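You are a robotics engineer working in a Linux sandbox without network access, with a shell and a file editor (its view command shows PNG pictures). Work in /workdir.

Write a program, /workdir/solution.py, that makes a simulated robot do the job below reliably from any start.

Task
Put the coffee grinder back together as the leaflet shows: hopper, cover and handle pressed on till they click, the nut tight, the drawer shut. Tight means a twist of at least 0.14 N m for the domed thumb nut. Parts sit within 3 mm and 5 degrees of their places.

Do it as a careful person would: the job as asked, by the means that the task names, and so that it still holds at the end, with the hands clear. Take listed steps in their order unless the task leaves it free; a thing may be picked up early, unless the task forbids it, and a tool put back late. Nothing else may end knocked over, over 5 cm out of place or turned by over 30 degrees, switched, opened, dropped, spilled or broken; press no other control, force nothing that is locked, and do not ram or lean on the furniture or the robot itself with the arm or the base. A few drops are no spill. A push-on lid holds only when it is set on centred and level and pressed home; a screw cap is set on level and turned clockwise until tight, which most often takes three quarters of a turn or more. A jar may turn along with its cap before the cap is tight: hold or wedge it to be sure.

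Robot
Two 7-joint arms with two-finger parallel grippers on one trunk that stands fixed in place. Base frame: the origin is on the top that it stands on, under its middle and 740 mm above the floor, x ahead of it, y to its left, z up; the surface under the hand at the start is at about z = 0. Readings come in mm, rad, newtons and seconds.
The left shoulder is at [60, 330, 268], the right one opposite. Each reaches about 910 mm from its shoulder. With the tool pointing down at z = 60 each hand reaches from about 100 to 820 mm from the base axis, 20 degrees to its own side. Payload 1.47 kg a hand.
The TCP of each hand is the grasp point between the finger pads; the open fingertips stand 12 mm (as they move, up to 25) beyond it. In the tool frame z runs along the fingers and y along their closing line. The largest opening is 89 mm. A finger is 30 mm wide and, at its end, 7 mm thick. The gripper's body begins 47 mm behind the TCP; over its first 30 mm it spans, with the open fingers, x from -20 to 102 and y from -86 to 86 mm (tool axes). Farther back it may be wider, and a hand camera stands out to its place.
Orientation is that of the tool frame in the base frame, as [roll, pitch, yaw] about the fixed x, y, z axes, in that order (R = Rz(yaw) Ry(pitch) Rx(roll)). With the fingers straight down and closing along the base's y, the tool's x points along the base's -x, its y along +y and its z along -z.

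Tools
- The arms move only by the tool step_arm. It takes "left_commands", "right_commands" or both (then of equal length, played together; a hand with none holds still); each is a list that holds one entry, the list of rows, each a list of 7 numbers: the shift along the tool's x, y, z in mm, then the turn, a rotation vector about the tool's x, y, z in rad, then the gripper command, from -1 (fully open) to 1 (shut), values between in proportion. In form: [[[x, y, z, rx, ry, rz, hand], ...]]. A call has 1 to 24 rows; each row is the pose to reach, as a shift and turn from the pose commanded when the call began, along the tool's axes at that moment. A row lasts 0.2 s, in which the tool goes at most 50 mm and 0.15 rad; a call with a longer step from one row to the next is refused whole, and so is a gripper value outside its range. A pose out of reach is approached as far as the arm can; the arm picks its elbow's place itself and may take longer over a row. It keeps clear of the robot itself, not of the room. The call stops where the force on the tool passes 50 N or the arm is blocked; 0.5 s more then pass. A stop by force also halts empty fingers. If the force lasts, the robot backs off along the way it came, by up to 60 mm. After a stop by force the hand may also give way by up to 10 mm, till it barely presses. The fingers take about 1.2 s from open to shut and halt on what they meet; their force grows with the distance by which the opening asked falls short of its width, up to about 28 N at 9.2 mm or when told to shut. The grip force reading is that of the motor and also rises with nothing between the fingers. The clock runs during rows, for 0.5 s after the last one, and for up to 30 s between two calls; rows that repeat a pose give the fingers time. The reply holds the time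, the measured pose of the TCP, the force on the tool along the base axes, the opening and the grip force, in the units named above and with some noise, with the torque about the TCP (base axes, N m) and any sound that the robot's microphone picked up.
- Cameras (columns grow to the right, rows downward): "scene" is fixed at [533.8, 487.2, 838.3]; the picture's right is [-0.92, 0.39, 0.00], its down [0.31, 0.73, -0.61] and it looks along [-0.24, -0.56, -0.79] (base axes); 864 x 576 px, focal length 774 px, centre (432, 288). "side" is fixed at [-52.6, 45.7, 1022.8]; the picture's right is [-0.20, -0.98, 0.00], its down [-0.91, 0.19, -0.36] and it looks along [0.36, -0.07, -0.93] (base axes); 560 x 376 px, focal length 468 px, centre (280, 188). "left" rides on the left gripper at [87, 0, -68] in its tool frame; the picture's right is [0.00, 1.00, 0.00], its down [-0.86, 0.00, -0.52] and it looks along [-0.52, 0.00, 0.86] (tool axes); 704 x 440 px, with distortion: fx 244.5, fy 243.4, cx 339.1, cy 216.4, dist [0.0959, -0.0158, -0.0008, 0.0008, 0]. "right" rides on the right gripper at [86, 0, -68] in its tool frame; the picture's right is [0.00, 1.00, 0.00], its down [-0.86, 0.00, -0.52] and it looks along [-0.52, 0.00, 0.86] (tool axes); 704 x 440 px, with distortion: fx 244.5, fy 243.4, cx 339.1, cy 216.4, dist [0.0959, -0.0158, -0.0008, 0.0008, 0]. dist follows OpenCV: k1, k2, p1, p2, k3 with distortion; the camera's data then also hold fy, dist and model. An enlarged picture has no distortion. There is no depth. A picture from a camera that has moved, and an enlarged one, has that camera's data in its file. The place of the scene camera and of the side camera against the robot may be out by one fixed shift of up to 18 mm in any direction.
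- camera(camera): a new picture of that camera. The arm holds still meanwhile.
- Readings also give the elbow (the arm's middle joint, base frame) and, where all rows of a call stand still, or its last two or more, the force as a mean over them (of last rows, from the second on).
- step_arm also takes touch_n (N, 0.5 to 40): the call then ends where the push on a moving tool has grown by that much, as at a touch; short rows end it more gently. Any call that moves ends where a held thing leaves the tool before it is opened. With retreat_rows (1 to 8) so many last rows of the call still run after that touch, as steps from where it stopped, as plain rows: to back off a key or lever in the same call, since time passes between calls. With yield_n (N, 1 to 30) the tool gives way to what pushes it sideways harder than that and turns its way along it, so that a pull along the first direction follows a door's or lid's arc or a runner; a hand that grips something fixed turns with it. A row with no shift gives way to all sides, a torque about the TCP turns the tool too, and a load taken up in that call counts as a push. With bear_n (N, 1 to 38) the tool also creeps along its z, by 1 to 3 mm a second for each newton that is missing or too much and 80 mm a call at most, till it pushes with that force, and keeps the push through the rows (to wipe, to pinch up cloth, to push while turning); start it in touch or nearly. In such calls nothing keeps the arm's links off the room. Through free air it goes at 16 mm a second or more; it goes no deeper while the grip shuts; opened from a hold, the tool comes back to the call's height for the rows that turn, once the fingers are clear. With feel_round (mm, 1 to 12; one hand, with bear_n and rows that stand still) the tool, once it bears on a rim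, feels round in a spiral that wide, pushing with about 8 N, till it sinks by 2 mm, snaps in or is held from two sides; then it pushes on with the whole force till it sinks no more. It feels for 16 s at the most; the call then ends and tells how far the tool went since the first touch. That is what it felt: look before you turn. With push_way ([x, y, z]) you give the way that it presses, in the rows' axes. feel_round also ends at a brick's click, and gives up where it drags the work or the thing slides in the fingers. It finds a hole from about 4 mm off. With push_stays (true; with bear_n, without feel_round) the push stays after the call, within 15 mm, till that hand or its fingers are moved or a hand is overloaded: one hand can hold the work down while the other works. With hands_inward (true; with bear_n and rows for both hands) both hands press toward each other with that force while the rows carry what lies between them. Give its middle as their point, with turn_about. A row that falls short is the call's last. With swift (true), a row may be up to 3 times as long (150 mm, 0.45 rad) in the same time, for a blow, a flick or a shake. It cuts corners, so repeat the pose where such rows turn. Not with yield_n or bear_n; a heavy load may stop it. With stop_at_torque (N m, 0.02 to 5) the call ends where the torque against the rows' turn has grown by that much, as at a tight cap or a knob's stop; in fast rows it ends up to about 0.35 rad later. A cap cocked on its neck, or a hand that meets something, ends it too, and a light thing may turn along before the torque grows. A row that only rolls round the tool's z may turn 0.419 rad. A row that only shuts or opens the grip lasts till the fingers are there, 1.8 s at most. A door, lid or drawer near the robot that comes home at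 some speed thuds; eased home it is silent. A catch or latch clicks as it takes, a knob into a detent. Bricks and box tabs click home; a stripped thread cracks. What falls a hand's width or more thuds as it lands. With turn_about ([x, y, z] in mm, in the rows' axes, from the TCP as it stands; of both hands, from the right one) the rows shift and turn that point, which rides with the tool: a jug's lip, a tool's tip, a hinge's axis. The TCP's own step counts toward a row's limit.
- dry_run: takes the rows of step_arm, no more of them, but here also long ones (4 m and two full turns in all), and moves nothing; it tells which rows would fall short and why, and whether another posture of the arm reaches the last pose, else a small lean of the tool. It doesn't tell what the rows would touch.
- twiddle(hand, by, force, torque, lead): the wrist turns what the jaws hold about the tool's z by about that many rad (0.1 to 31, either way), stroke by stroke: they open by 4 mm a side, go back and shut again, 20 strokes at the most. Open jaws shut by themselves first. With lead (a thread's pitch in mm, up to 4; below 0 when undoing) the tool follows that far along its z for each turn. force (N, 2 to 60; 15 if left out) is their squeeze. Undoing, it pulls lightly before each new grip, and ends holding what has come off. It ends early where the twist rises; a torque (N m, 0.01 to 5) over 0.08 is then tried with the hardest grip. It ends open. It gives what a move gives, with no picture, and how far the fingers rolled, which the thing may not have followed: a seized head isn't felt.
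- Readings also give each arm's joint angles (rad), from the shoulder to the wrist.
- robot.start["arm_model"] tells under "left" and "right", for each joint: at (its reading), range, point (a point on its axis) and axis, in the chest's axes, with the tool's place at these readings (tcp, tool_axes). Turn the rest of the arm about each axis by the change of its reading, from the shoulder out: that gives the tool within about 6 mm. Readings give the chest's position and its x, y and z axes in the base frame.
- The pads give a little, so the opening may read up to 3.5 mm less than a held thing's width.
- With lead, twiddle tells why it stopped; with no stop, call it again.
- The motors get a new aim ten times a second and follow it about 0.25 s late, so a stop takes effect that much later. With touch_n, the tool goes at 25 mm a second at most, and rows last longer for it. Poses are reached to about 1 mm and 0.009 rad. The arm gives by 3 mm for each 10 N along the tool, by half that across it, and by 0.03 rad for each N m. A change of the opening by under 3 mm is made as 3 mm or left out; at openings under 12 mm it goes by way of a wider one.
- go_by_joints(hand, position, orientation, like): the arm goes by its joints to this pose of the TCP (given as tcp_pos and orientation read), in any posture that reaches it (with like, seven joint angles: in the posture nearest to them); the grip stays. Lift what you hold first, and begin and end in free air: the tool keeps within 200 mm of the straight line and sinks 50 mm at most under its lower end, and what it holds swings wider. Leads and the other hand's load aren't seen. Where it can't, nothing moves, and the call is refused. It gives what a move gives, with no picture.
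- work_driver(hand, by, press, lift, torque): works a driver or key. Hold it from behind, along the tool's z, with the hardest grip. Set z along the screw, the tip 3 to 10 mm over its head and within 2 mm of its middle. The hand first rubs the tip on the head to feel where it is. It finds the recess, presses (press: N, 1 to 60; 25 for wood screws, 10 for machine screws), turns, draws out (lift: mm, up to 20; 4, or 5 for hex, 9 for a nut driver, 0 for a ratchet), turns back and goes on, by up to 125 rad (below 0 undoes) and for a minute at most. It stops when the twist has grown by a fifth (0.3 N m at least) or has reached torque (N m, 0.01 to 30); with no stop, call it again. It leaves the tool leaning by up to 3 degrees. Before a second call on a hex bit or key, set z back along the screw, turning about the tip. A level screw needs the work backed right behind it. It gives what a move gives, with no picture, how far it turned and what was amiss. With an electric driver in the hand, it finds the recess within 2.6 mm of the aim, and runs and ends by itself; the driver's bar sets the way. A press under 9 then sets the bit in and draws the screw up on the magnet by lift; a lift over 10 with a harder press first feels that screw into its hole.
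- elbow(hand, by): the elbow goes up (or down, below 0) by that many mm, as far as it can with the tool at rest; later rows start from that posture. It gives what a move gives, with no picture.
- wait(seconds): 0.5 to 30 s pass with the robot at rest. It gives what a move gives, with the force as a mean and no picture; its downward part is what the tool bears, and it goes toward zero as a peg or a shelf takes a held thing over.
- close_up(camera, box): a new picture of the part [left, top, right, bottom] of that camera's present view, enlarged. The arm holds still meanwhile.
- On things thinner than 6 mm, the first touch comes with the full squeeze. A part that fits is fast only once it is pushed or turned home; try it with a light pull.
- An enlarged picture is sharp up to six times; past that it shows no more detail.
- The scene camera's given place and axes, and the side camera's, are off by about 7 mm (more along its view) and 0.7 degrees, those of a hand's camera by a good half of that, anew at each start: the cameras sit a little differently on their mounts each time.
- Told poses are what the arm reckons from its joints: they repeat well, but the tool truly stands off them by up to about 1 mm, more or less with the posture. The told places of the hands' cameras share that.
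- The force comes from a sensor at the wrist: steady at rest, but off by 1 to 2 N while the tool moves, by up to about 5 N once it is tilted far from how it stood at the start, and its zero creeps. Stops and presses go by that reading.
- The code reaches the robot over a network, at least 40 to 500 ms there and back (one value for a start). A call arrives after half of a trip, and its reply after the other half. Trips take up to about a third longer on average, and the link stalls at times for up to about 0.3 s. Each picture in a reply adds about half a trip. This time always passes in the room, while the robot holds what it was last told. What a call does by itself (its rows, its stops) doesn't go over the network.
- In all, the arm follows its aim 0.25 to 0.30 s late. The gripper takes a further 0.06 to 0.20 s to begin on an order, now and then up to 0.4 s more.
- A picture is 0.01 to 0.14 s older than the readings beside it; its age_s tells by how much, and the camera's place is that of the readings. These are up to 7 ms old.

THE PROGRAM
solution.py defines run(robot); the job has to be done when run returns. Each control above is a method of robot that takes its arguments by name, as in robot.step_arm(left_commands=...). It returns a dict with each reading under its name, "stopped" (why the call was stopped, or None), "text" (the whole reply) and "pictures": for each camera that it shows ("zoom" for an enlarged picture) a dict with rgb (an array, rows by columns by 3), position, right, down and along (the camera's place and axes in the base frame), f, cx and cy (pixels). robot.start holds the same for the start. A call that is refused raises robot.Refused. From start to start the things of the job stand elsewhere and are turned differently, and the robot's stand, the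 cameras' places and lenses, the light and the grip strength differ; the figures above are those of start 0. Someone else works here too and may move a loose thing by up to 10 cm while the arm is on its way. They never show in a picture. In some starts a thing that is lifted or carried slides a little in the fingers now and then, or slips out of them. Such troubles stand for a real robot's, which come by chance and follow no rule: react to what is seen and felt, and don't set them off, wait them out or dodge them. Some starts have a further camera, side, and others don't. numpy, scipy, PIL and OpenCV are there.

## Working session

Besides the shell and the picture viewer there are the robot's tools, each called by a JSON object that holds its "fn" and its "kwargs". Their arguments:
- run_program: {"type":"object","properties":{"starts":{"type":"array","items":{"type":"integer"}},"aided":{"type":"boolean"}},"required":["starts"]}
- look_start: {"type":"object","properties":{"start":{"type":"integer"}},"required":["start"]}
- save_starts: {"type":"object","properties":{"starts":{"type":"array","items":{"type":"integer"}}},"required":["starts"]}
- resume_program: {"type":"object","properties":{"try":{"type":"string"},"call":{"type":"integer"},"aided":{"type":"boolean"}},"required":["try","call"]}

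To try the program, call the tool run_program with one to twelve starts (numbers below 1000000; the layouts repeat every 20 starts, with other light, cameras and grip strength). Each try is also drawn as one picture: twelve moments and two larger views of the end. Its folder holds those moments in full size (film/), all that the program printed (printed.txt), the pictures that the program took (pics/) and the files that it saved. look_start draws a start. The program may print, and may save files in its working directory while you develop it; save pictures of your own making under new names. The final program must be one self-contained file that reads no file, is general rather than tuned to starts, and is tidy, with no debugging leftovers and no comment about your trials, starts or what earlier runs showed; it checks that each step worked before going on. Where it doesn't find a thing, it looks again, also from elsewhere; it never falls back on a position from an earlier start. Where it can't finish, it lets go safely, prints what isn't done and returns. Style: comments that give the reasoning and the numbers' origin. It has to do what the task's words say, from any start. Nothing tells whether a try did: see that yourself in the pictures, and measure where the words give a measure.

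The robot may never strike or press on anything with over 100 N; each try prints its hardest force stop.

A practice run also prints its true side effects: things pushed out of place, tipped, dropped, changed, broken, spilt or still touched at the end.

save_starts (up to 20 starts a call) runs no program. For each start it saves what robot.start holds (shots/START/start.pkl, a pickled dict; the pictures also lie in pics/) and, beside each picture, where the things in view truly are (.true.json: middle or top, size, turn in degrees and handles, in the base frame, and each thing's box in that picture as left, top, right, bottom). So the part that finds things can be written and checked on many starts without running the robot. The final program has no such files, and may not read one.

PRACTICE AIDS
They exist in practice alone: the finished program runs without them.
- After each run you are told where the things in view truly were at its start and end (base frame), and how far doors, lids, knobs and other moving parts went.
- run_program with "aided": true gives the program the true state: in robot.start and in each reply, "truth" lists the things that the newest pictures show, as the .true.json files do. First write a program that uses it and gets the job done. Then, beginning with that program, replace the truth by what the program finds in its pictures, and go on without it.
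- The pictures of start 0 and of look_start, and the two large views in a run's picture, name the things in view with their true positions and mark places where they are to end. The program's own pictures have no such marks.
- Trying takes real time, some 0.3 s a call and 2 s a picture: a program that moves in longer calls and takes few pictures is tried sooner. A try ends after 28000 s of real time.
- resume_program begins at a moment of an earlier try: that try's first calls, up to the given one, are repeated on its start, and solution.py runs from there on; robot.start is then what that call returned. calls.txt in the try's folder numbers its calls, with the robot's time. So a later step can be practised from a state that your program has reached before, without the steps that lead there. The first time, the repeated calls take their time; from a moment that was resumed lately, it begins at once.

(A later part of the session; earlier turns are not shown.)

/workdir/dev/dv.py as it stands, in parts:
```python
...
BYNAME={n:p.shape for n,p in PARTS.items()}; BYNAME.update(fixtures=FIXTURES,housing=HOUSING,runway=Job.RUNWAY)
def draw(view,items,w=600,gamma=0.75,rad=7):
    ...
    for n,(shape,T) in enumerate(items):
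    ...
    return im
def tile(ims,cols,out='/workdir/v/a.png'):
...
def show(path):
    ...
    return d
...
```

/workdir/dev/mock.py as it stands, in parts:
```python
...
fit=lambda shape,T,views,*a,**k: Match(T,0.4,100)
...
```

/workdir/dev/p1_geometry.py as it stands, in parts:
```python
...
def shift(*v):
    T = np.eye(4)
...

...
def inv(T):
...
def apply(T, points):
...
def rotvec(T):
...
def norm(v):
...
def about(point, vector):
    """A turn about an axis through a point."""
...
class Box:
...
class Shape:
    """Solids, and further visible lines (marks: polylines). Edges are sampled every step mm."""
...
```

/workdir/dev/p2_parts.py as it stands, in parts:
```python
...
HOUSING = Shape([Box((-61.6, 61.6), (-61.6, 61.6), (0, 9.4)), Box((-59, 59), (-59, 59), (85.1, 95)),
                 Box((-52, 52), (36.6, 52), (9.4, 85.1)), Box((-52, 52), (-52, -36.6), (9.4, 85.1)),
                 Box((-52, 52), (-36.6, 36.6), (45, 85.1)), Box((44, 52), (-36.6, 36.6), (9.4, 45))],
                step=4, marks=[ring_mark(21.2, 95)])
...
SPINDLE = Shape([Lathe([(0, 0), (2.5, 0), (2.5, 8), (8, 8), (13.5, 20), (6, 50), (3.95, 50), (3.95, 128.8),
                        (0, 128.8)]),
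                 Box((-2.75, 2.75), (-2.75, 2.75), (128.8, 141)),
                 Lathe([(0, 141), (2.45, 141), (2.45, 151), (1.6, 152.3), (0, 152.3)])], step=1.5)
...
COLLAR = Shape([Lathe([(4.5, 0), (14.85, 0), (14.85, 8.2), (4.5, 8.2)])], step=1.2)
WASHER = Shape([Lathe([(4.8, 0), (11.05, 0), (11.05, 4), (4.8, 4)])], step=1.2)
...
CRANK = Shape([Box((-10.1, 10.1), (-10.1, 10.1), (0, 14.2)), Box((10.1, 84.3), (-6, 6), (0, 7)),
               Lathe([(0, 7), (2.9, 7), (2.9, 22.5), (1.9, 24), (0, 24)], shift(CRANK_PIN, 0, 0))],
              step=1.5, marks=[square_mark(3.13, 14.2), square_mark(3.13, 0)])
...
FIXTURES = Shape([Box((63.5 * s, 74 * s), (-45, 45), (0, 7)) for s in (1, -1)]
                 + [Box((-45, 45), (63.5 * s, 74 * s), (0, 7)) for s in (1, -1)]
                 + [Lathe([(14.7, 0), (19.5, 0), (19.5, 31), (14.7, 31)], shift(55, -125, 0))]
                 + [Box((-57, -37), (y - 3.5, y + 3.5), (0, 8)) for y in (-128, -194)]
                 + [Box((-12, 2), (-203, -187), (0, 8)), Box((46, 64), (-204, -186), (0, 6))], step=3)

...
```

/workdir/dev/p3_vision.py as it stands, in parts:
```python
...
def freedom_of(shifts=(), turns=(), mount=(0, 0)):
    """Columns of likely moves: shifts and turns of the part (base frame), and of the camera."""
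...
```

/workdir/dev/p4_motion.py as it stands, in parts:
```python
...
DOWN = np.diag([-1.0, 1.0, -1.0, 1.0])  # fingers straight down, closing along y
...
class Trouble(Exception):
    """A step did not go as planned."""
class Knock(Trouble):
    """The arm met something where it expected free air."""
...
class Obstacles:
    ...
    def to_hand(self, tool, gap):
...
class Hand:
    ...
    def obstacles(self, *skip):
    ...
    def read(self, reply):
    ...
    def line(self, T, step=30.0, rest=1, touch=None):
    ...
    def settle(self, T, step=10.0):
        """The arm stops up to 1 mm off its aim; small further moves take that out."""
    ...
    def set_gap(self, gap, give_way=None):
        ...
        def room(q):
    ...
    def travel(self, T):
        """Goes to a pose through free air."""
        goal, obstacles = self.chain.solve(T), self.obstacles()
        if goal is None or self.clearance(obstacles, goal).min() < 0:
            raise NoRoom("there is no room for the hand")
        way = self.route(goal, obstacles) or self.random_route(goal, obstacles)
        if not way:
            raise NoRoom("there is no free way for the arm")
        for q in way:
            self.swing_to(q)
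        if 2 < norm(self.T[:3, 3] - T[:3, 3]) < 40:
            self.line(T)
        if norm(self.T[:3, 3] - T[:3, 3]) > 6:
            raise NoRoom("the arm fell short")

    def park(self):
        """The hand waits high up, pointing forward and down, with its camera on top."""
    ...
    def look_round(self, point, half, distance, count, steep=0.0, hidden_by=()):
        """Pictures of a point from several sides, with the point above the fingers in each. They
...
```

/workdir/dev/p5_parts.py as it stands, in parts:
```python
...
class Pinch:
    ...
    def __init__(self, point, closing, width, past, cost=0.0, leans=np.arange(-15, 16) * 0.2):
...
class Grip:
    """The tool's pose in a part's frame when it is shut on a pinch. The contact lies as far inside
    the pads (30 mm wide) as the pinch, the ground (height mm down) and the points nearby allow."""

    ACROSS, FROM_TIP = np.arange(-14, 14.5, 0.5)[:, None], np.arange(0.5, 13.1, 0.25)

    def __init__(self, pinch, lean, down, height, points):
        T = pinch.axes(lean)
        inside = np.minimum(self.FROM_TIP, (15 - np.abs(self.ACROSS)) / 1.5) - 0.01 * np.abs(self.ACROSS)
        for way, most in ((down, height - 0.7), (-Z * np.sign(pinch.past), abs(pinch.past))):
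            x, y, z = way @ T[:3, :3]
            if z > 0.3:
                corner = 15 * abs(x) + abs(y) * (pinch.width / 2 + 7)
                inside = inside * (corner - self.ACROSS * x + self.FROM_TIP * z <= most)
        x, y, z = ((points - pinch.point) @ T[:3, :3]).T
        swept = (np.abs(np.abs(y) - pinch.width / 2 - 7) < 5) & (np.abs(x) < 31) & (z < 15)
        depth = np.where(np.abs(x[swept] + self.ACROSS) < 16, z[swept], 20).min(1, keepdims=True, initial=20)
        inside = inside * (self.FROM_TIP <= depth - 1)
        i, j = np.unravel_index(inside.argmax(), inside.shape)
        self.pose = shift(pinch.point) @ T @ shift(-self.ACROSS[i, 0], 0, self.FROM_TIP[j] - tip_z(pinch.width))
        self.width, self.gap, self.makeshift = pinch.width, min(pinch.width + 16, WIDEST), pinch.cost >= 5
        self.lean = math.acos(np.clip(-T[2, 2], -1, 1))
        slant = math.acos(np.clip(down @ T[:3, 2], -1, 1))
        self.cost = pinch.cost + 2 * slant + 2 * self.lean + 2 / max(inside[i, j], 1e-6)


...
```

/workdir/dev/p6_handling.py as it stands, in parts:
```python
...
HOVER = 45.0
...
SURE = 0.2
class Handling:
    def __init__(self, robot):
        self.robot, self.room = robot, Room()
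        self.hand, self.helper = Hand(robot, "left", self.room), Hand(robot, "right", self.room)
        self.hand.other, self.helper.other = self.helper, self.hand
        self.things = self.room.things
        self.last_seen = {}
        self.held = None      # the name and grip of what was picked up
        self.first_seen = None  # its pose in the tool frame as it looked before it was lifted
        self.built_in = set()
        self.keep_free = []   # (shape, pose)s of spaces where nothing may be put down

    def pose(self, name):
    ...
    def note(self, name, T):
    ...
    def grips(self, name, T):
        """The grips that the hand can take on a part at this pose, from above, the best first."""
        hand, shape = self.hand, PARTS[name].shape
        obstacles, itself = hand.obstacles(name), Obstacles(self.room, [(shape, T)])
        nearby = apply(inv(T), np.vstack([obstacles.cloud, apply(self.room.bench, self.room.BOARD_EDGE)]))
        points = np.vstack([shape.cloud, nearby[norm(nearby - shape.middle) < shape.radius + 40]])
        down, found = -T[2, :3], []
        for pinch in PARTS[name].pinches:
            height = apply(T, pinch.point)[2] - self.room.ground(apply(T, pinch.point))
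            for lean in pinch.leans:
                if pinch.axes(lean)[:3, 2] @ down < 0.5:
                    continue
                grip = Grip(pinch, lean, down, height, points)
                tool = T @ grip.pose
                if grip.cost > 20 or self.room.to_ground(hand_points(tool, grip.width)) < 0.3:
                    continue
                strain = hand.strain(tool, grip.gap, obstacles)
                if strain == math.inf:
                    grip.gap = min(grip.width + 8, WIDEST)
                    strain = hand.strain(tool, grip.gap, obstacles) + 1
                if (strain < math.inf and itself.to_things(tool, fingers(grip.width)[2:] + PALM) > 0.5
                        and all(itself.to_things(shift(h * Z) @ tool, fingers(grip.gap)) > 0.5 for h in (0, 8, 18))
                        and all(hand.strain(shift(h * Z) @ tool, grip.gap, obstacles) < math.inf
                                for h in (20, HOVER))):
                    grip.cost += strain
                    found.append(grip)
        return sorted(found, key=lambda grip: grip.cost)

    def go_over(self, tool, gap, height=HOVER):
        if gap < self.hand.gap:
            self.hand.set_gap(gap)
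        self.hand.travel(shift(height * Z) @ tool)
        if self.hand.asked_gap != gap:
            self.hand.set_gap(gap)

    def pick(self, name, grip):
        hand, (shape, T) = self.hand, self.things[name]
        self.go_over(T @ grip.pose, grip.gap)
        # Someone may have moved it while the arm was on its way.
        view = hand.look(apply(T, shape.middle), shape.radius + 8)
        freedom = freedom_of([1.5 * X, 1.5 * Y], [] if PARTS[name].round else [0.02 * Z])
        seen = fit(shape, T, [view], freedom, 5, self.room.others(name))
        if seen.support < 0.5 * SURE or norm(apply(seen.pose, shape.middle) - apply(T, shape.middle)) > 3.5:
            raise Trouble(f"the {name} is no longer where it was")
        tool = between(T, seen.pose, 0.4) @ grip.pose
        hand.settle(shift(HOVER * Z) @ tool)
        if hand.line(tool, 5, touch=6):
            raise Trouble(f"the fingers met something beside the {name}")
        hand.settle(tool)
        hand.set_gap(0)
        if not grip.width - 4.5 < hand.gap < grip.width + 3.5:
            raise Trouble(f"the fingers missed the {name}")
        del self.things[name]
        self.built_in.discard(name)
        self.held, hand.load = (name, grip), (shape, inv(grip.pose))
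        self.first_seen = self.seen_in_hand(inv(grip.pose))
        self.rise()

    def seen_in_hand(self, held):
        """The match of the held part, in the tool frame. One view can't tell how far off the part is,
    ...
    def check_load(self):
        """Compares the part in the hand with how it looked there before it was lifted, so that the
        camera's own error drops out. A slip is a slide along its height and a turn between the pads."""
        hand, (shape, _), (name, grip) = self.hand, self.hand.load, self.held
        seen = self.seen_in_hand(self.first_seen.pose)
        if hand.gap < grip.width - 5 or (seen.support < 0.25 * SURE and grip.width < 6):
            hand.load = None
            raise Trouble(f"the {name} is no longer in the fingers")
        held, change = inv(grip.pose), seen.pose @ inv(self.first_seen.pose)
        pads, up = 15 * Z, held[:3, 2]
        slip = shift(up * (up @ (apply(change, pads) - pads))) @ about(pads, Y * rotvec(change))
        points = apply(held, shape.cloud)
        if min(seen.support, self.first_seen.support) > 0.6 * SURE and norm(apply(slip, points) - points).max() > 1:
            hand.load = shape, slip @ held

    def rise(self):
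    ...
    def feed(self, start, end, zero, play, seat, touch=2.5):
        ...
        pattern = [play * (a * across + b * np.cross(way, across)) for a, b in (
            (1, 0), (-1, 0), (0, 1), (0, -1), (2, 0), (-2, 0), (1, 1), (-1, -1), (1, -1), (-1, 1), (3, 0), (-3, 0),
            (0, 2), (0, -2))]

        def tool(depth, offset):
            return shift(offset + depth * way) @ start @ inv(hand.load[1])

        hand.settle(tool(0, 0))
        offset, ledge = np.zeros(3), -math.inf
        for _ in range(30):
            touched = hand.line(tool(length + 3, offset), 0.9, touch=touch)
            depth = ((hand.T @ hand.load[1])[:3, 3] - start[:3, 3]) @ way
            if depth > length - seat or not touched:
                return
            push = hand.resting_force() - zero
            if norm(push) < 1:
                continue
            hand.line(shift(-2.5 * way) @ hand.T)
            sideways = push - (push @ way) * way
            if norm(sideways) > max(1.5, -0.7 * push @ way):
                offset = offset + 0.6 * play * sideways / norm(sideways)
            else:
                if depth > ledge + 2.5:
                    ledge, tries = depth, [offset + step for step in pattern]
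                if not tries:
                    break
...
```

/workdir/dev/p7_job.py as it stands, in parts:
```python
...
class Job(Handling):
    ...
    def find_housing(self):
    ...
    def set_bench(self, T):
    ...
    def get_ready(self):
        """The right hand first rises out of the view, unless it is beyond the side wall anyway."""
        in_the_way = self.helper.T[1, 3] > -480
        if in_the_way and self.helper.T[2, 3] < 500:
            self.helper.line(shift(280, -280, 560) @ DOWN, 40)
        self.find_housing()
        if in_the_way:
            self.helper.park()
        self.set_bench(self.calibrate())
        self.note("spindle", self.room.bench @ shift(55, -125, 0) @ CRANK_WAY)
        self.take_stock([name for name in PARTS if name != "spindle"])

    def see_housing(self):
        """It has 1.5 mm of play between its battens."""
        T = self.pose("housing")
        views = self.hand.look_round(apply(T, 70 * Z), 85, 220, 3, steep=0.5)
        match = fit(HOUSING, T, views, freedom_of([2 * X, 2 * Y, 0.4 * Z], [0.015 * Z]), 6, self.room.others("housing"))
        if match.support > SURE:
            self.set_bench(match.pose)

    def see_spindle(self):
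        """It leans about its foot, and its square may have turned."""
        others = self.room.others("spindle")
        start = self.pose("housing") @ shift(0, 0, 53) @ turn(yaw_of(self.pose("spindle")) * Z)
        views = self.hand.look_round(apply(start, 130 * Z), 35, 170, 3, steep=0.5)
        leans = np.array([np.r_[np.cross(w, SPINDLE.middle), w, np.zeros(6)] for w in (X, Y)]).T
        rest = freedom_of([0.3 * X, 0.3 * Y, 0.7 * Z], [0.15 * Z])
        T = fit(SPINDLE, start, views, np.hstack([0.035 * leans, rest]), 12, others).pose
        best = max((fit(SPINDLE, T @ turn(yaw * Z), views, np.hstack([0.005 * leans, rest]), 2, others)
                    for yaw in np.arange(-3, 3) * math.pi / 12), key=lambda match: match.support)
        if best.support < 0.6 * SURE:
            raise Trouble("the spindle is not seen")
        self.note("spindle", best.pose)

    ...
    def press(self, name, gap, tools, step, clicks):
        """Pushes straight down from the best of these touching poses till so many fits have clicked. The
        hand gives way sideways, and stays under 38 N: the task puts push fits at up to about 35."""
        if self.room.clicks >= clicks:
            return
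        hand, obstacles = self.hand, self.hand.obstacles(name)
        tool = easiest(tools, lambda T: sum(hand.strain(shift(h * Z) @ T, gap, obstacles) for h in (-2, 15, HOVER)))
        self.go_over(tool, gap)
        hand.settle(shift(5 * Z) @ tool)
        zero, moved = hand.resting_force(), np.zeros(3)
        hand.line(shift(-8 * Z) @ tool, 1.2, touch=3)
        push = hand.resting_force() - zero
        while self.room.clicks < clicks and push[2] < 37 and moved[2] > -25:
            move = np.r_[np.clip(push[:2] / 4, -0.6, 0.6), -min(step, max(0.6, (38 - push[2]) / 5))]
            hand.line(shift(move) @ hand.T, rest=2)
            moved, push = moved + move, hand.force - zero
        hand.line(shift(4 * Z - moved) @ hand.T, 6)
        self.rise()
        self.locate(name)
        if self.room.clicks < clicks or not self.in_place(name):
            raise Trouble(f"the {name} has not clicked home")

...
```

```bash
cd /workdir; sed -n '355,364p' runs/041_start27/calls.txt | cut -c1-400; ls runs/041_start27/film | head -20; ls runs/041_start27/ | grep "show_03[4-6]"; grep -n "^\[35[4-9]\|^\[36" runs/041_start27/printed.txt | cut -c1-200
```

```text
355 710.9 s go_by_joints
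356 714.8 s go_by_joints
357 718.6 s go_by_joints
358 719.9 s go_by_joints
359 721.1 s step_arm
360 722.9 s step_arm
361 724.8 s step_arm
362 725.1 s camera
363 728.0 s go_by_joints
364 728.2 s close_up
00_0s.png
01_43s.png
02_69s.png
03_112s.png
04_196s.png
05_248s.png
06_348s.png
07_432s.png
08_611s.png
09_816s.png
10_883s.png
11_952s.png
show_0354_036_hopper.jpg
show_0354_036_hopper.pkl
98:[354 708s]  fit look_closely hopper 0.29 e164 [422.  -55.4 127. ] y75.1 t0.2 moved [-0.2  0.9  1.6] 0.0deg TRUE [421.0, -55.0, 128.0] y-11.0 t0
99:[359 721s] STOP step_arm stopped in row 2 (left hand): the force on the tool passed its limit at 74 N (the readings are from after the stop); the commanded pose is now the measured one
101:[362 725s]   peek housing [421.0, -55.0, 58.0] y-90.0 t0 | hopper [421.0, -55.0, 128.0] y-11.0 t0 | cover [297.0, 112.0, 29.0] y81.0 t0 | spindle [417.0, -58.0, 139.0] y-90.0 t5 | crank [389.0, -2
```

```bash
cd /workdir; cat > dev/t20.py <<'E'
exec(open('/workdir/dev/dv.py').read())
ims=[]
for n in ('0610','0622','0627'):
    a=show('041_start29/show_'+n); v=a['views'][0]
    ims.append(draw(v,[(CRANK,a['T2'])]+[o for o in a['others'] if o[0] in (FIXTURES,SPINDLE)],w=620,rad=6))
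a=show('041_start29/show_0754')
for v in a['views']: ims.append(draw(v,[(SPINDLE,a['T2'])]+[o for o in a['others'] if o[0] in (WASHER,COLLAR)],w=620,rad=6))
tile(ims,3)
E
python3 dev/t20.py
```

```text
(no output)
```

View /workdir/v/a.png

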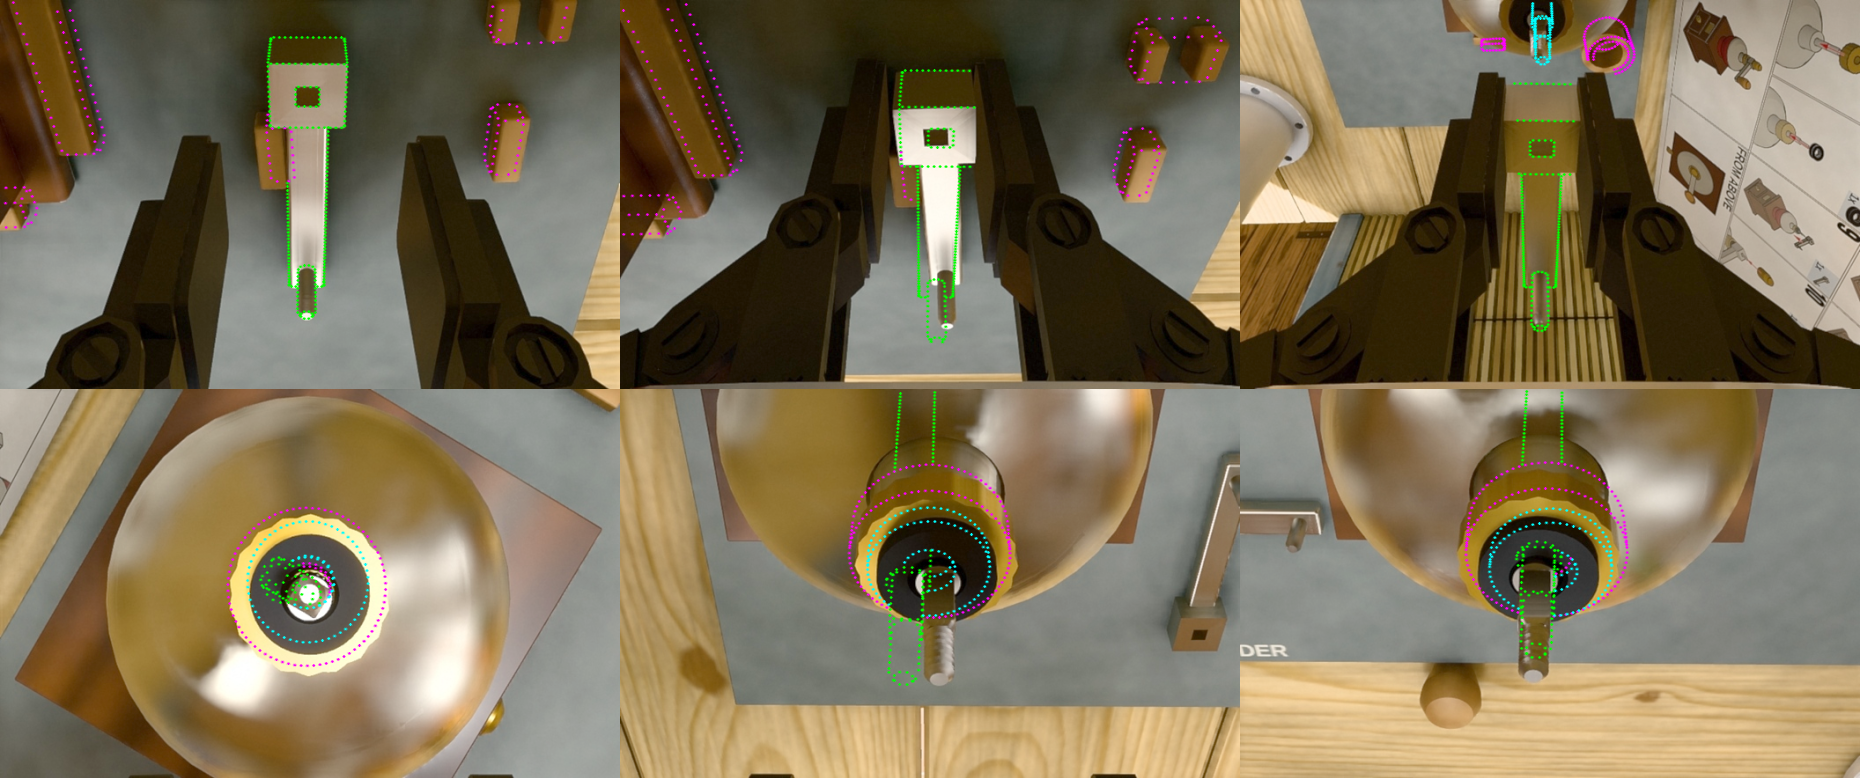

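```bash
cd /workdir; grep -h CHECKPOINT runs/038_start2/printed.txt runs/035_start0/printed.txt runs/040_start{21,30,31,36}/printed.txt; grep -h CHECKPOINT runs/041_start29/printed.txt | tail -2; ls -la --time-style=full-iso runs/041_start29/printed.txt runs/041_start29/show_1363* ; python3 - <<'E'
import pickle
for n in (2,5,9,15):
    s=pickle.load(open(f'/workdir/shots/{n}/start.pkl','rb')); print(n,s['right_tcp_pos'],s['right_elbow'],s['right_joint angles'])
E
```

```text
[60 141s] CHECKPOINT 0 real 214 cpu 81
[422 752s] CHECKPOINT 1 real 1492 cpu 121
[491 872s] CHECKPOINT 2 real 1674 cpu 129
[537 962s] CHECKPOINT 3 real 1795 cpu 137
[619 1120s] CHECKPOINT 4 real 2016 cpu 143
[706 1288s] CHECKPOINT 5 real 2259 cpu 155
[772 1409s] CHECKPOINT 6 real 2444 cpu 162
[825 1506s] CHECKPOINT 7 real 2587 cpu 168
[375 623s] CHECKPOINT 2 real 669 cpu 10
[417 696s] CHECKPOINT 3 real 766 cpu 18
[502 835s] CHECKPOINT 4 real 958 cpu 26
[591 975s] CHECKPOINT 5 real 1164 cpu 36
[644 1062s] CHECKPOINT 6 real 1283 cpu 45
[696 1142s] CHECKPOINT 7 real 1405 cpu 53
[753 1231s] CHECKPOINT 8 real 1520 cpu 59
[78 154s] CHECKPOINT 0 real 223 cpu 41
[86 184s] CHECKPOINT 0 real 253 cpu 44
[86 164s] CHECKPOINT 0 real 247 cpu 52
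[78 146s] CHECKPOINT 0 real 211 cpu 42
[539 932s] CHECKPOINT 6 real 5394 cpu 126
[592 1018s] CHECKPOINT 7 real 6187 cpu 134
-rw-r--r-- 1 agent agent 35862 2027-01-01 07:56:43.945677576 +0000 runs/041_start29/printed.txt
-rw-r--r-- 1 agent agent 41625 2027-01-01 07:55:08.995770713 +0000 runs/041_start29/show_1363_102_crank.jpg
-rw-r--r-- 1 agent agent 92760 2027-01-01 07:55:08.997881863 +0000 runs/041_start29/show_1363_102_crank.pkl
2 [211.9, -581.1, 308.1] [-130.8, -548.8, 331.1] [0.733, -1.491, -0.719, 2.25, -0.888, 2.133, -3.06]
5 [201.5, -588.1, 352.0] [-117.0, -555.1, 348.0] [0.794, -1.44, -0.642, 2.107, -0.855, 2.232, -3.06]
9 [186.8, -711.0, 267.5] [-19.9, -530.1, 474.1] [0.941, -0.803, -1.515, 1.682, 2.335, -1.529, -0.51]
15 [197.8, -589.3, 342.8] [-120.0, -556.1, 337.9] [0.787, -1.473, -0.648, 2.136, -0.869, 2.236, -3.061]
```

View /workdir/runs/041_start29/film.png

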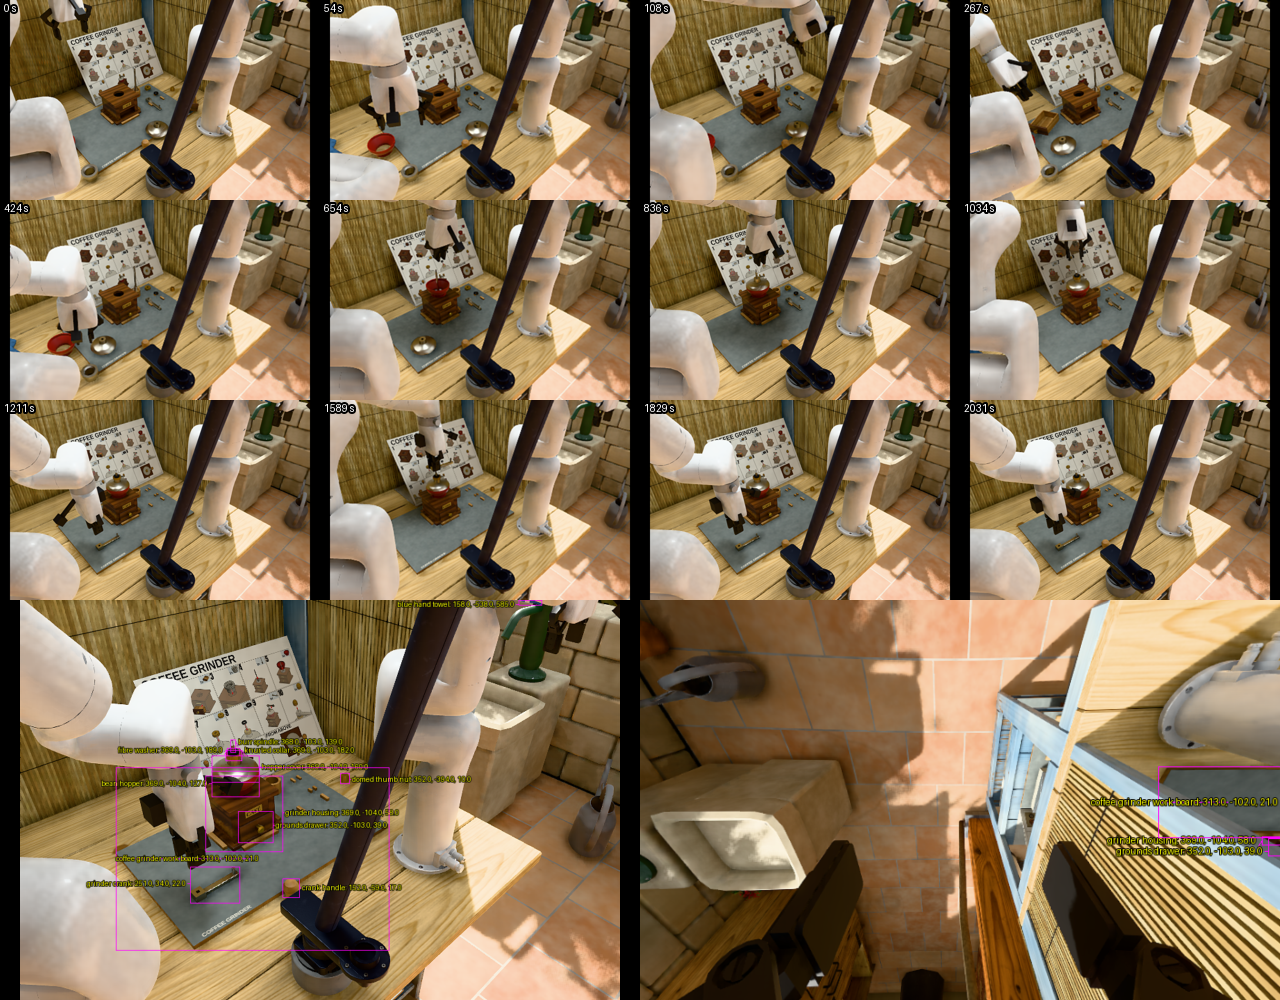

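```bash
cd /workdir; cat > dev/t20.py <<'E'
exec(open('/workdir/dev/dv.py').read())
ims=[]
for run,n in (('041_start29','0599'),('041_start29','0547')):
    a=show(f'{run}/show_{n}'); B=shift(369.8,-105.2,10)
    for y in (-128,-194):
        sh=Shape([Box((-10,10),(-3.5,3.5),(0,8))],step=1.0)
        m=fit(sh,B@shift(-47,y,0),a['views'],freedom_of([2*X,2*Y,0.5*Z]),5,[(BYNAME[a['name']],a['T2'])],finest=2)
        print(n,y,m.support,(inv(B)@m.pose)[:3,3])
        if y==-128 and n=='0599':
            for v in a['views']: ims.append(draw(v,[(sh,m.pose),(CRANK,a['T2'])],w=620,rad=5))
tile(ims,3)
E
python3 dev/t20.py
```

```text
0599 -128 0.2705112963817415 [ -49.17 -125.05   -0.43]
0599 -194 0.236353305286724 [ -49.15 -196.12   -0.4 ]
0547 -128 0.0 [ -47. -128.    0.]
0547 -194 0.2795890517553675 [ -45.59 -195.37   -0.65]
```

View /workdir/v/a.png

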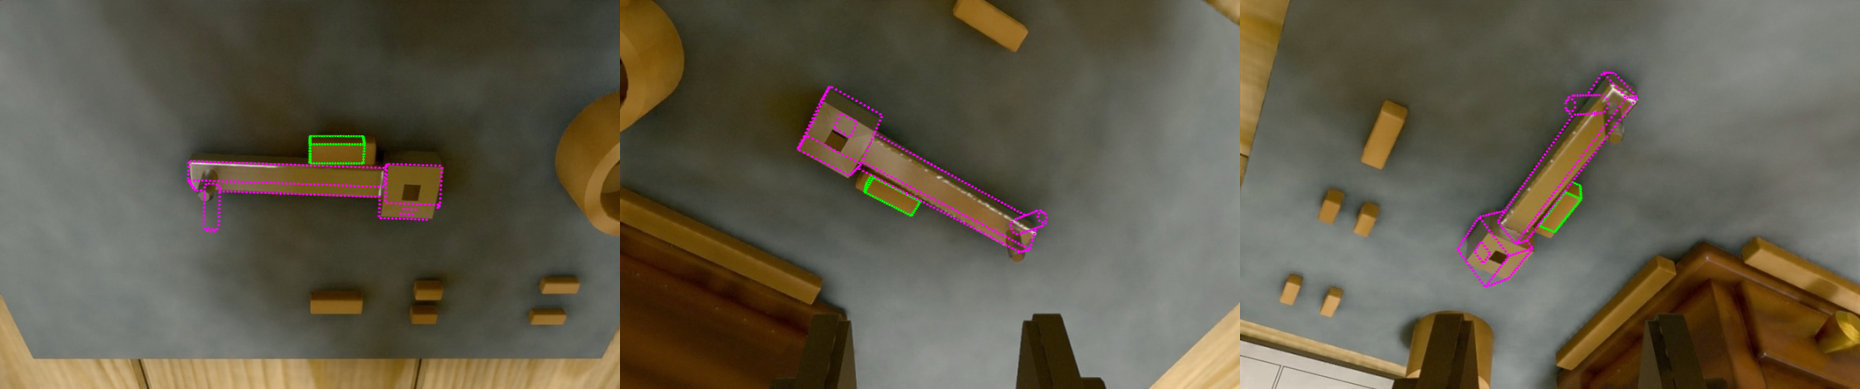

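```bash
cd /workdir; cat > dev/t20.py <<'E'
exec(open('/workdir/dev/dv.py').read())
B=shift(369.8,-105.2,10)
V=show('041_start29/show_0599')['views']+show('041_start29/show_0547')['views']+show('041_start29/show_0487')['views']
V3=show('041_start29/show_0599')['views']
def best(x,y,Ls,Ws,Hs,views):
    out=[]
    for L,W,H in itertools.product(Ls,Ws,Hs):
        sh=Shape([Box((-L/2,L/2),(-W/2,W/2),(0,H))],step=1.0)
        m=fit(sh,B@shift(x,y,0),views,freedom_of([2*X,2*Y,0.1*Z]),4,[],finest=1.5)
        out.append((round(m.support,2),L,W,H,(inv(B)@m.pose)[:2,3].round(1)))
    out.sort(key=lambda o:-o[0]); print(x,y,out[:3])
best(-47,-195,(22,24,26),(7,8,9),(7,8,9),V3)
best(-47,-125,(22,24,26),(7,8,9),(7,8,9),V3)
for x,y in ((-5,-189),(-5,-201),(55,-187),(55,-203)): best(x,y,(11,13,15,18),(5,6),(6,7,8),V3)
E
python3 dev/t20.py
```

```text
-47 -195 [(np.float64(0.44), 24, 8, 7, array([ -47.1, -195.7])), (np.float64(0.41), 22, 8, 7, array([ -48.2, -195.7])), (np.float64(0.41), 24, 8, 8, array([ -47.2, -195.6]))]
-47 -125 [(np.float64(0.33), 24, 8, 7, array([ -47.1, -125.1])), (np.float64(0.31), 22, 8, 7, array([ -48.1, -125.1])), (np.float64(0.28), 24, 8, 8, array([ -47.1, -125.2]))]
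-5 -189 [(np.float64(0.28), 11, 6, 7, array([  -5. , -188.7])), (np.float64(0.25), 11, 6, 8, array([  -5.1, -188.5])), (np.float64(0.25), 13, 6, 7, array([  -4.2, -188.7]))]
-5 -201 [(np.float64(0.34), 11, 6, 7, array([  -5. , -202.7])), (np.float64(0.3), 15, 6, 7, array([  -3.1, -202.7])), (np.float64(0.29), 13, 6, 7, array([  -4.6, -202.8]))]
55 -187 [(np.float64(0.3), 15, 6, 6, array([  55.4, -186.4])), (np.float64(0.28), 13, 6, 6, array([  54.4, -186.4])), (np.float64(0.28), 13, 6, 7, array([  54.4, -186.2]))]
55 -203 [(np.float64(0.36), 13, 6, 7, array([  54.3, -204.2])), (np.float64(0.35), 11, 6, 6, array([  53.5, -204.4])), (np.float64(0.35), 15, 6, 6, array([  55.4, -204.4]))]
```

```bash
cd /workdir; python3 - <<'E'
def sub(p,old,new):
    s=open(p).read(); assert s.count(old)==1,(p,old,s.count(old)); open(p,'w').write(s.replace(old,new))
p='dev/p2_parts.py'
sub(p,'''                 + [Box((-57, -37), (y - 3.5, y + 3.5), (0, 8)) for y in (-128, -194)]
                 + [Box((-12, 2), (-203, -187), (0, 8)), Box((46, 64), (-204, -186), (0, 6))], step=3)''',
'''                 + [Box((-59, -35), (y - 4, y + 4), (0, 8)) for y in (-125, -195)]
                 + [Box((-10.5, 0.5), (-205, -185), (0, 8)), Box((47.5, 62.5), (-207, -183), (0, 6))], step=3)''')
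p='dev/p5_parts.py'
sub(p,"def __init__(self, pinch, lean, down, height, points):","def __init__(self, pinch, lean, down, height, own, nearby):")
sub(p,"the ground (height mm down) and the points nearby allow.","the ground (height mm down), the part's own points\n    and those of things nearby allow. These get a margin, as their places are less well known.")
sub(p,'''        x, y, z = ((points - pinch.point) @ T[:3, :3]).T
        swept = (np.abs(np.abs(y) - pinch.width / 2 - 7) < 5) & (np.abs(x) < 31) & (z < 15)
        depth = np.where(np.abs(x[swept] + self.ACROSS) < 16, z[swept], 20).min(1, keepdims=True, initial=20)
        inside = inside * (self.FROM_TIP <= depth - 1)
''','''        for points, margin in ((own, 0), (nearby, 2.5)):
            x, y, z = ((points - pinch.point) @ T[:3, :3]).T
            swept = (np.abs(np.abs(y) - pinch.width / 2 - 7) < 5 + margin) & (np.abs(x) < 34) & (z < 15)
            depth = np.where(np.abs(x[swept] + self.ACROSS) < 16 + margin, z[swept], 20)
            inside = inside * (self.FROM_TIP <= depth.min(1, keepdims=True, initial=20) - 1)
''')
p='dev/p6_handling.py'
sub(p,"        points = np.vstack([shape.cloud, nearby[norm(nearby - shape.middle) < shape.radius + 40]])\n","        nearby = nearby[norm(nearby - shape.middle) < shape.radius + 40]\n")
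sub(p,"Grip(pinch, lean, down, height, points)","Grip(pinch, lean, down, height, shape.cloud, nearby)")
sub(p,"                    grip.cost += strain\n","""                    grip.cost += strain + 3 * sum(norm(tool[:3, 3] - other[:3, 3]) < 15
                                                  and norm(rotvec(inv(other) @ tool)) < 0.35 for other in self.missed)
""")
sub(p,"        self.built_in = set()\n","        self.missed = []      # tool poses at which a pick went wrong\n        self.built_in = set()\n")
sub(p,'''        if gap < self.hand.gap:
            self.hand.set_gap(gap)
        self.hand.travel(shift(height * Z) @ tool)
        if self.hand.asked_gap != gap:
            self.hand.set_gap(gap)
''','''        """The fingers are set first, unless they have no room to open where they are."""
        hand = self.hand
        if gap < hand.gap or hand.obstacles().to_hand(hand.T, gap) > 8:
            hand.set_gap(gap)
        hand.travel(shift(height * Z) @ tool)
        if hand.asked_gap != gap:
            hand.set_gap(gap)
''')
sub(p,'''        hand.settle(shift(HOVER * Z) @ tool)
        if hand.line(tool, 5, touch=6):
            raise Trouble(f"the fingers met something beside the {name}")
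        hand.settle(tool)
        hand.set_gap(0)
        if not grip.width - 4.5 < hand.gap < grip.width + 3.5:
            raise Trouble(f"the fingers missed the {name}")
''','''        hand.settle(shift(HOVER * Z) @ tool)
        self.missed.append(tool)
        if hand.line(tool, 5, touch=6):
            raise Trouble(f"the fingers met something beside the {name}")
        hand.settle(tool)
        hand.set_gap(0)
        if not grip.width - 4.5 < hand.gap < grip.width + 3.5:
            raise Trouble(f"the fingers missed the {name}")
        self.missed.pop()
''')
sub(p,'''        self.first_seen = self.seen_in_hand(inv(grip.pose))
''','''        seen = self.seen_in_hand(inv(grip.pose))
        self.first_seen = seen.pose if seen.support > 0.75 * SURE else inv(grip.pose)
''')
sub(p,'''camera's own error drops out. A slip is a slide along its height and a turn between the pads."""''','''camera's own error drops out. A slip is a slide downward and a turn between the pads."""''')
sub(p,"self.seen_in_hand(self.first_seen.pose)","self.seen_in_hand(self.first_seen)")
sub(p,'''        held, change = inv(grip.pose), seen.pose @ inv(self.first_seen.pose)
        pads, up = 15 * Z, held[:3, 2]
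        slip = shift(up * (up @ (apply(change, pads) - pads))) @ about(pads, Y * rotvec(change))
        points = apply(held, shape.cloud)
        if min(seen.support, self.first_seen.support) > 0.6 * SURE and norm(apply(slip, points) - points).max() > 1:
            hand.load = shape, slip @ held
''','''        held, change = inv(grip.pose), seen.pose @ inv(self.first_seen)
        pads, up = 15 * Z, hand.T[2, :3]
        slide = up @ (apply(change, pads) - pads)
        slip = shift(up * min(slide, 0)) @ about(pads, Y * rotvec(change))
        points = apply(held, shape.cloud)
        if seen.support > 0.75 * SURE and slide < 2 and norm(apply(slip, points) - points).max() > 1.5:
            hand.load = shape, slip @ held
''')
sub(p,'''        offset, ledge = np.zeros(3), -math.inf
''','''        offset, ledge, deepest = np.zeros(3), -math.inf, -math.inf
''')
sub(p,'''            if norm(push) < 1:
                continue
''','''            # The force reading is off by 1 to 2 N while the hand moves, so a stop may be a false one.
            if norm(push) < 1 and depth > deepest + 0.7:
                deepest = depth
                continue
''')
p='dev/p4_motion.py'
sub(p,'''        if 2 < norm(self.T[:3, 3] - T[:3, 3]) < 40:
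            self.line(T)
''','''        if 2 < norm(self.T[:3, 3] - T[:3, 3]) < 40 and self.line(T, 5, touch=8):
            raise Knock("the hand met something on its way")
''')
p='dev/p7_job.py'
sub(p,'''        """The right hand first rises out of the view, unless it is beyond the side wall anyway."""
        in_the_way = self.helper.T[1, 3] > -480
        if in_the_way and self.helper.T[2, 3] < 500:
            self.helper.line(shift(280, -280, 560) @ DOWN, 40)
        self.find_housing()
        if in_the_way:
            self.helper.park()
''','''        """The right hand first rises out of the view, unless it is beyond the side wall anyway."""
        if self.helper.T[1, 3] > -480 and self.helper.T[2, 3] < 500:
            self.helper.line(shift(280, -280, 560) @ DOWN, 40)
        self.find_housing()
        self.helper.park()
''')
sub(p,'''        """It has 1.5 mm of play between its battens."""
        T = self.pose("housing")
        views = self.hand.look_round(apply(T, 70 * Z), 85, 220, 3, steep=0.5)
        match = fit(HOUSING, T, views, freedom_of([2 * X, 2 * Y, 0.4 * Z], [0.015 * Z]), 6, self.room.others("housing"))
        if match.support > SURE:
            self.set_bench(match.pose)

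    def see_spindle(self):
        """It leans about its foot, and its square may have turned."""
        others = self.room.others("spindle")
''','''        """It has 1.5 mm of play between its battens, and the board may slide. What is built in goes along."""
        T = self.pose("housing")
        views = self.hand.look_round(apply(T, 70 * Z), 85, 220, 3, steep=0.5)
        match = fit(HOUSING, T, views, freedom_of([3 * X, 3 * Y, 0.4 * Z], [0.015 * Z]), 9, self.room.others("housing"))
        if match.support > SURE:
            self.set_bench(match.pose)
            for name in self.built_in & set(self.things):
                self.note(name, match.pose @ inv(T) @ self.pose(name))

    def see_spindle(self):
        """It leans about its foot till the cover holds it, and its square may have turned."""
        self.see_housing()
        others = self.room.others("spindle")
''')
sub(p,'''        T = fit(SPINDLE, start, views, np.hstack([0.035 * leans, rest]), 12, others).pose
''','''        lean, reach = (0.007, 4) if "cover" in self.built_in else (0.035, 12)
        T = fit(SPINDLE, start, views, np.hstack([lean * leans, rest]), reach, others).pose
''')
sub(p,'''        if best.support < 0.6 * SURE:
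            raise Trouble("the spindle is not seen")''','''        if best.support < 0.75 * SURE:
            raise Trouble("the spindle is not seen")''')
sub(p,"        self.go_over(tool, gap)\n        hand.settle(shift(5 * Z) @ tool)\n","        self.go_over(tool, gap, 75)\n        if hand.line(shift(5 * Z) @ tool, 5, touch=5):\n            raise Trouble(f\"the fingers met something over the {name}\")\n        hand.settle(shift(5 * Z) @ tool)\n")
sub(p,"for h in (-2, 15, HOVER)))","for h in (-2, 15, HOVER, 75)))")
E
grep -n "built_in" dev/p6_handling.py dev/p7_job.py; grep -h "fit see_spindle\|fit see_housing" runs/03[58]*/printed.txt | cut -c1-120
```

```text
dev/p6_handling.py:24:        self.built_in = set()
dev/p6_handling.py:101:        if name in self.built_in and best.support > 0.6 * SURE:
dev/p6_handling.py:104:        self.built_in.discard(name)
dev/p6_handling.py:197:        self.built_in.discard(name)
dev/p6_handling.py:338:    def release(self, built_in=False):
dev/p6_handling.py:340:        if built_in:
dev/p6_handling.py:341:            self.built_in.add(name)
dev/p7_job.py:79:            for name in self.built_in & set(self.things):
dev/p7_job.py:90:        lean, reach = (0.007, 4) if "cover" in self.built_in else (0.035, 12)
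dev/p7_job.py:171:        self.release(built_in=True)
dev/p7_job.py:220:        self.release(built_in=True)
dev/p7_job.py:435:                    self.take_stock([name for name in PARTS if name not in self.built_in | {"spindle"}])
[518 856s]  fit see_spindle spindle 0.40 e130 [420.5 -55.8 139.2] y-83.9 t0.2 moved [-0.5 -0.1  0.1] 6.4deg TRUE [421.0,
[565 935s]  fit see_spindle spindle 0.37 e87 [420.6 -56.  139.4] y-83.0 t0.1 moved [-0.5 -0.3  0.2] 1.3deg TRUE [421.0, 
[606 998s]  fit see_spindle spindle 0.42 e85 [420.9 -55.8 139.4] y-81.5 t0.2 moved [-0.2 -0.1  0.3] 0.5deg TRUE [421.0, 
[658 1082s]  fit see_spindle spindle 0.35 e61 [420.5 -55.9 139.3] y-82.5 t0.2 moved [-0.5 -0.2  0.1] 0.9deg TRUE [421.0,
[712 1169s]  fit see_spindle spindle 0.36 e59 [420.8 -55.8 139.6] y-81.9 t0.3 moved [-0.2 -0.1  0.5] 1.1deg TRUE [421.0,
[769 1254s]  fit see_spindle spindle 0.46 e26 [420.8 -56.2 139.3] y-83.1 t0.5 moved [-0.3 -0.5  0.2] 0.8deg TRUE [421.0,
[415 738s]  fit see_housing housing 0.57 e290 [422.2 -55.4  58.6] y0.1 t0.0 moved [ 1.1 -0.3  1.1] 0.0deg TRUE [421.0, -
[632 1142s]  fit see_spindle spindle 0.41 e132 [422.5 -54.9 140.2] y-90.9 t0.2 moved [0.2 0.4 1. ] 1.5deg TRUE [422.0, -
[679 1240s]  fit see_spindle spindle 0.43 e105 [422.6 -55.2 140.5] y-90.1 t0.5 moved [0.4 0.2 1.3] 0.5deg TRUE [422.0, -
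[719 1313s]  fit see_spindle spindle 0.44 e89 [422.6 -55.3 140.5] y-89.8 t0.2 moved [0.3 0.1 1.3] 0.3deg TRUE [422.0, -5
[785 1432s]  fit see_spindle spindle 0.41 e87 [422.9 -55.8 140.4] y-91.9 t0.5 moved [ 0.7 -0.4  1.2] 2.5deg TRUE [422.0,
[839 1529s]  fit see_spindle spindle 0.36 e61 [422.8 -55.8 140.4] y-92.0 t0.5 moved [ 0.6 -0.4  1.3] 0.5deg TRUE [422.0,
[856 1560s]  fit see_spindle spindle 0.35 e59 [422.9 -55.7 140.5] y-92.6 t0.5 moved [ 0.6 -0.3  1.3] 0.5deg TRUE [422.0,
[873 1592s]  fit see_spindle spindle 0.35 e59 [422.9 -55.7 140.2] y-92.5 t0.4 moved [ 0.7 -0.3  1.1] 0.4deg TRUE [422.0,
[890 1626s]  fit see_spindle spindle 0.35 e59 [422.9 -55.6 140.4] y-91.8 t0.5 moved [ 0.7 -0.2  1.3] 1.0deg TRUE [422.0,
[907 1658s]  fit see_spindle spindle 0.31 e48 [423.  -55.5 140.4] y-93.1 t0.3 moved [ 0.8 -0.1  1.2] 1.1deg TRUE [422.0,
[924 1688s]  fit see_spindle spindle 0.34 e56 [422.9 -55.6 140.6] y-92.5 t0.5 moved [ 0.7 -0.2  1.4] 0.6deg TRUE [422.0,
```

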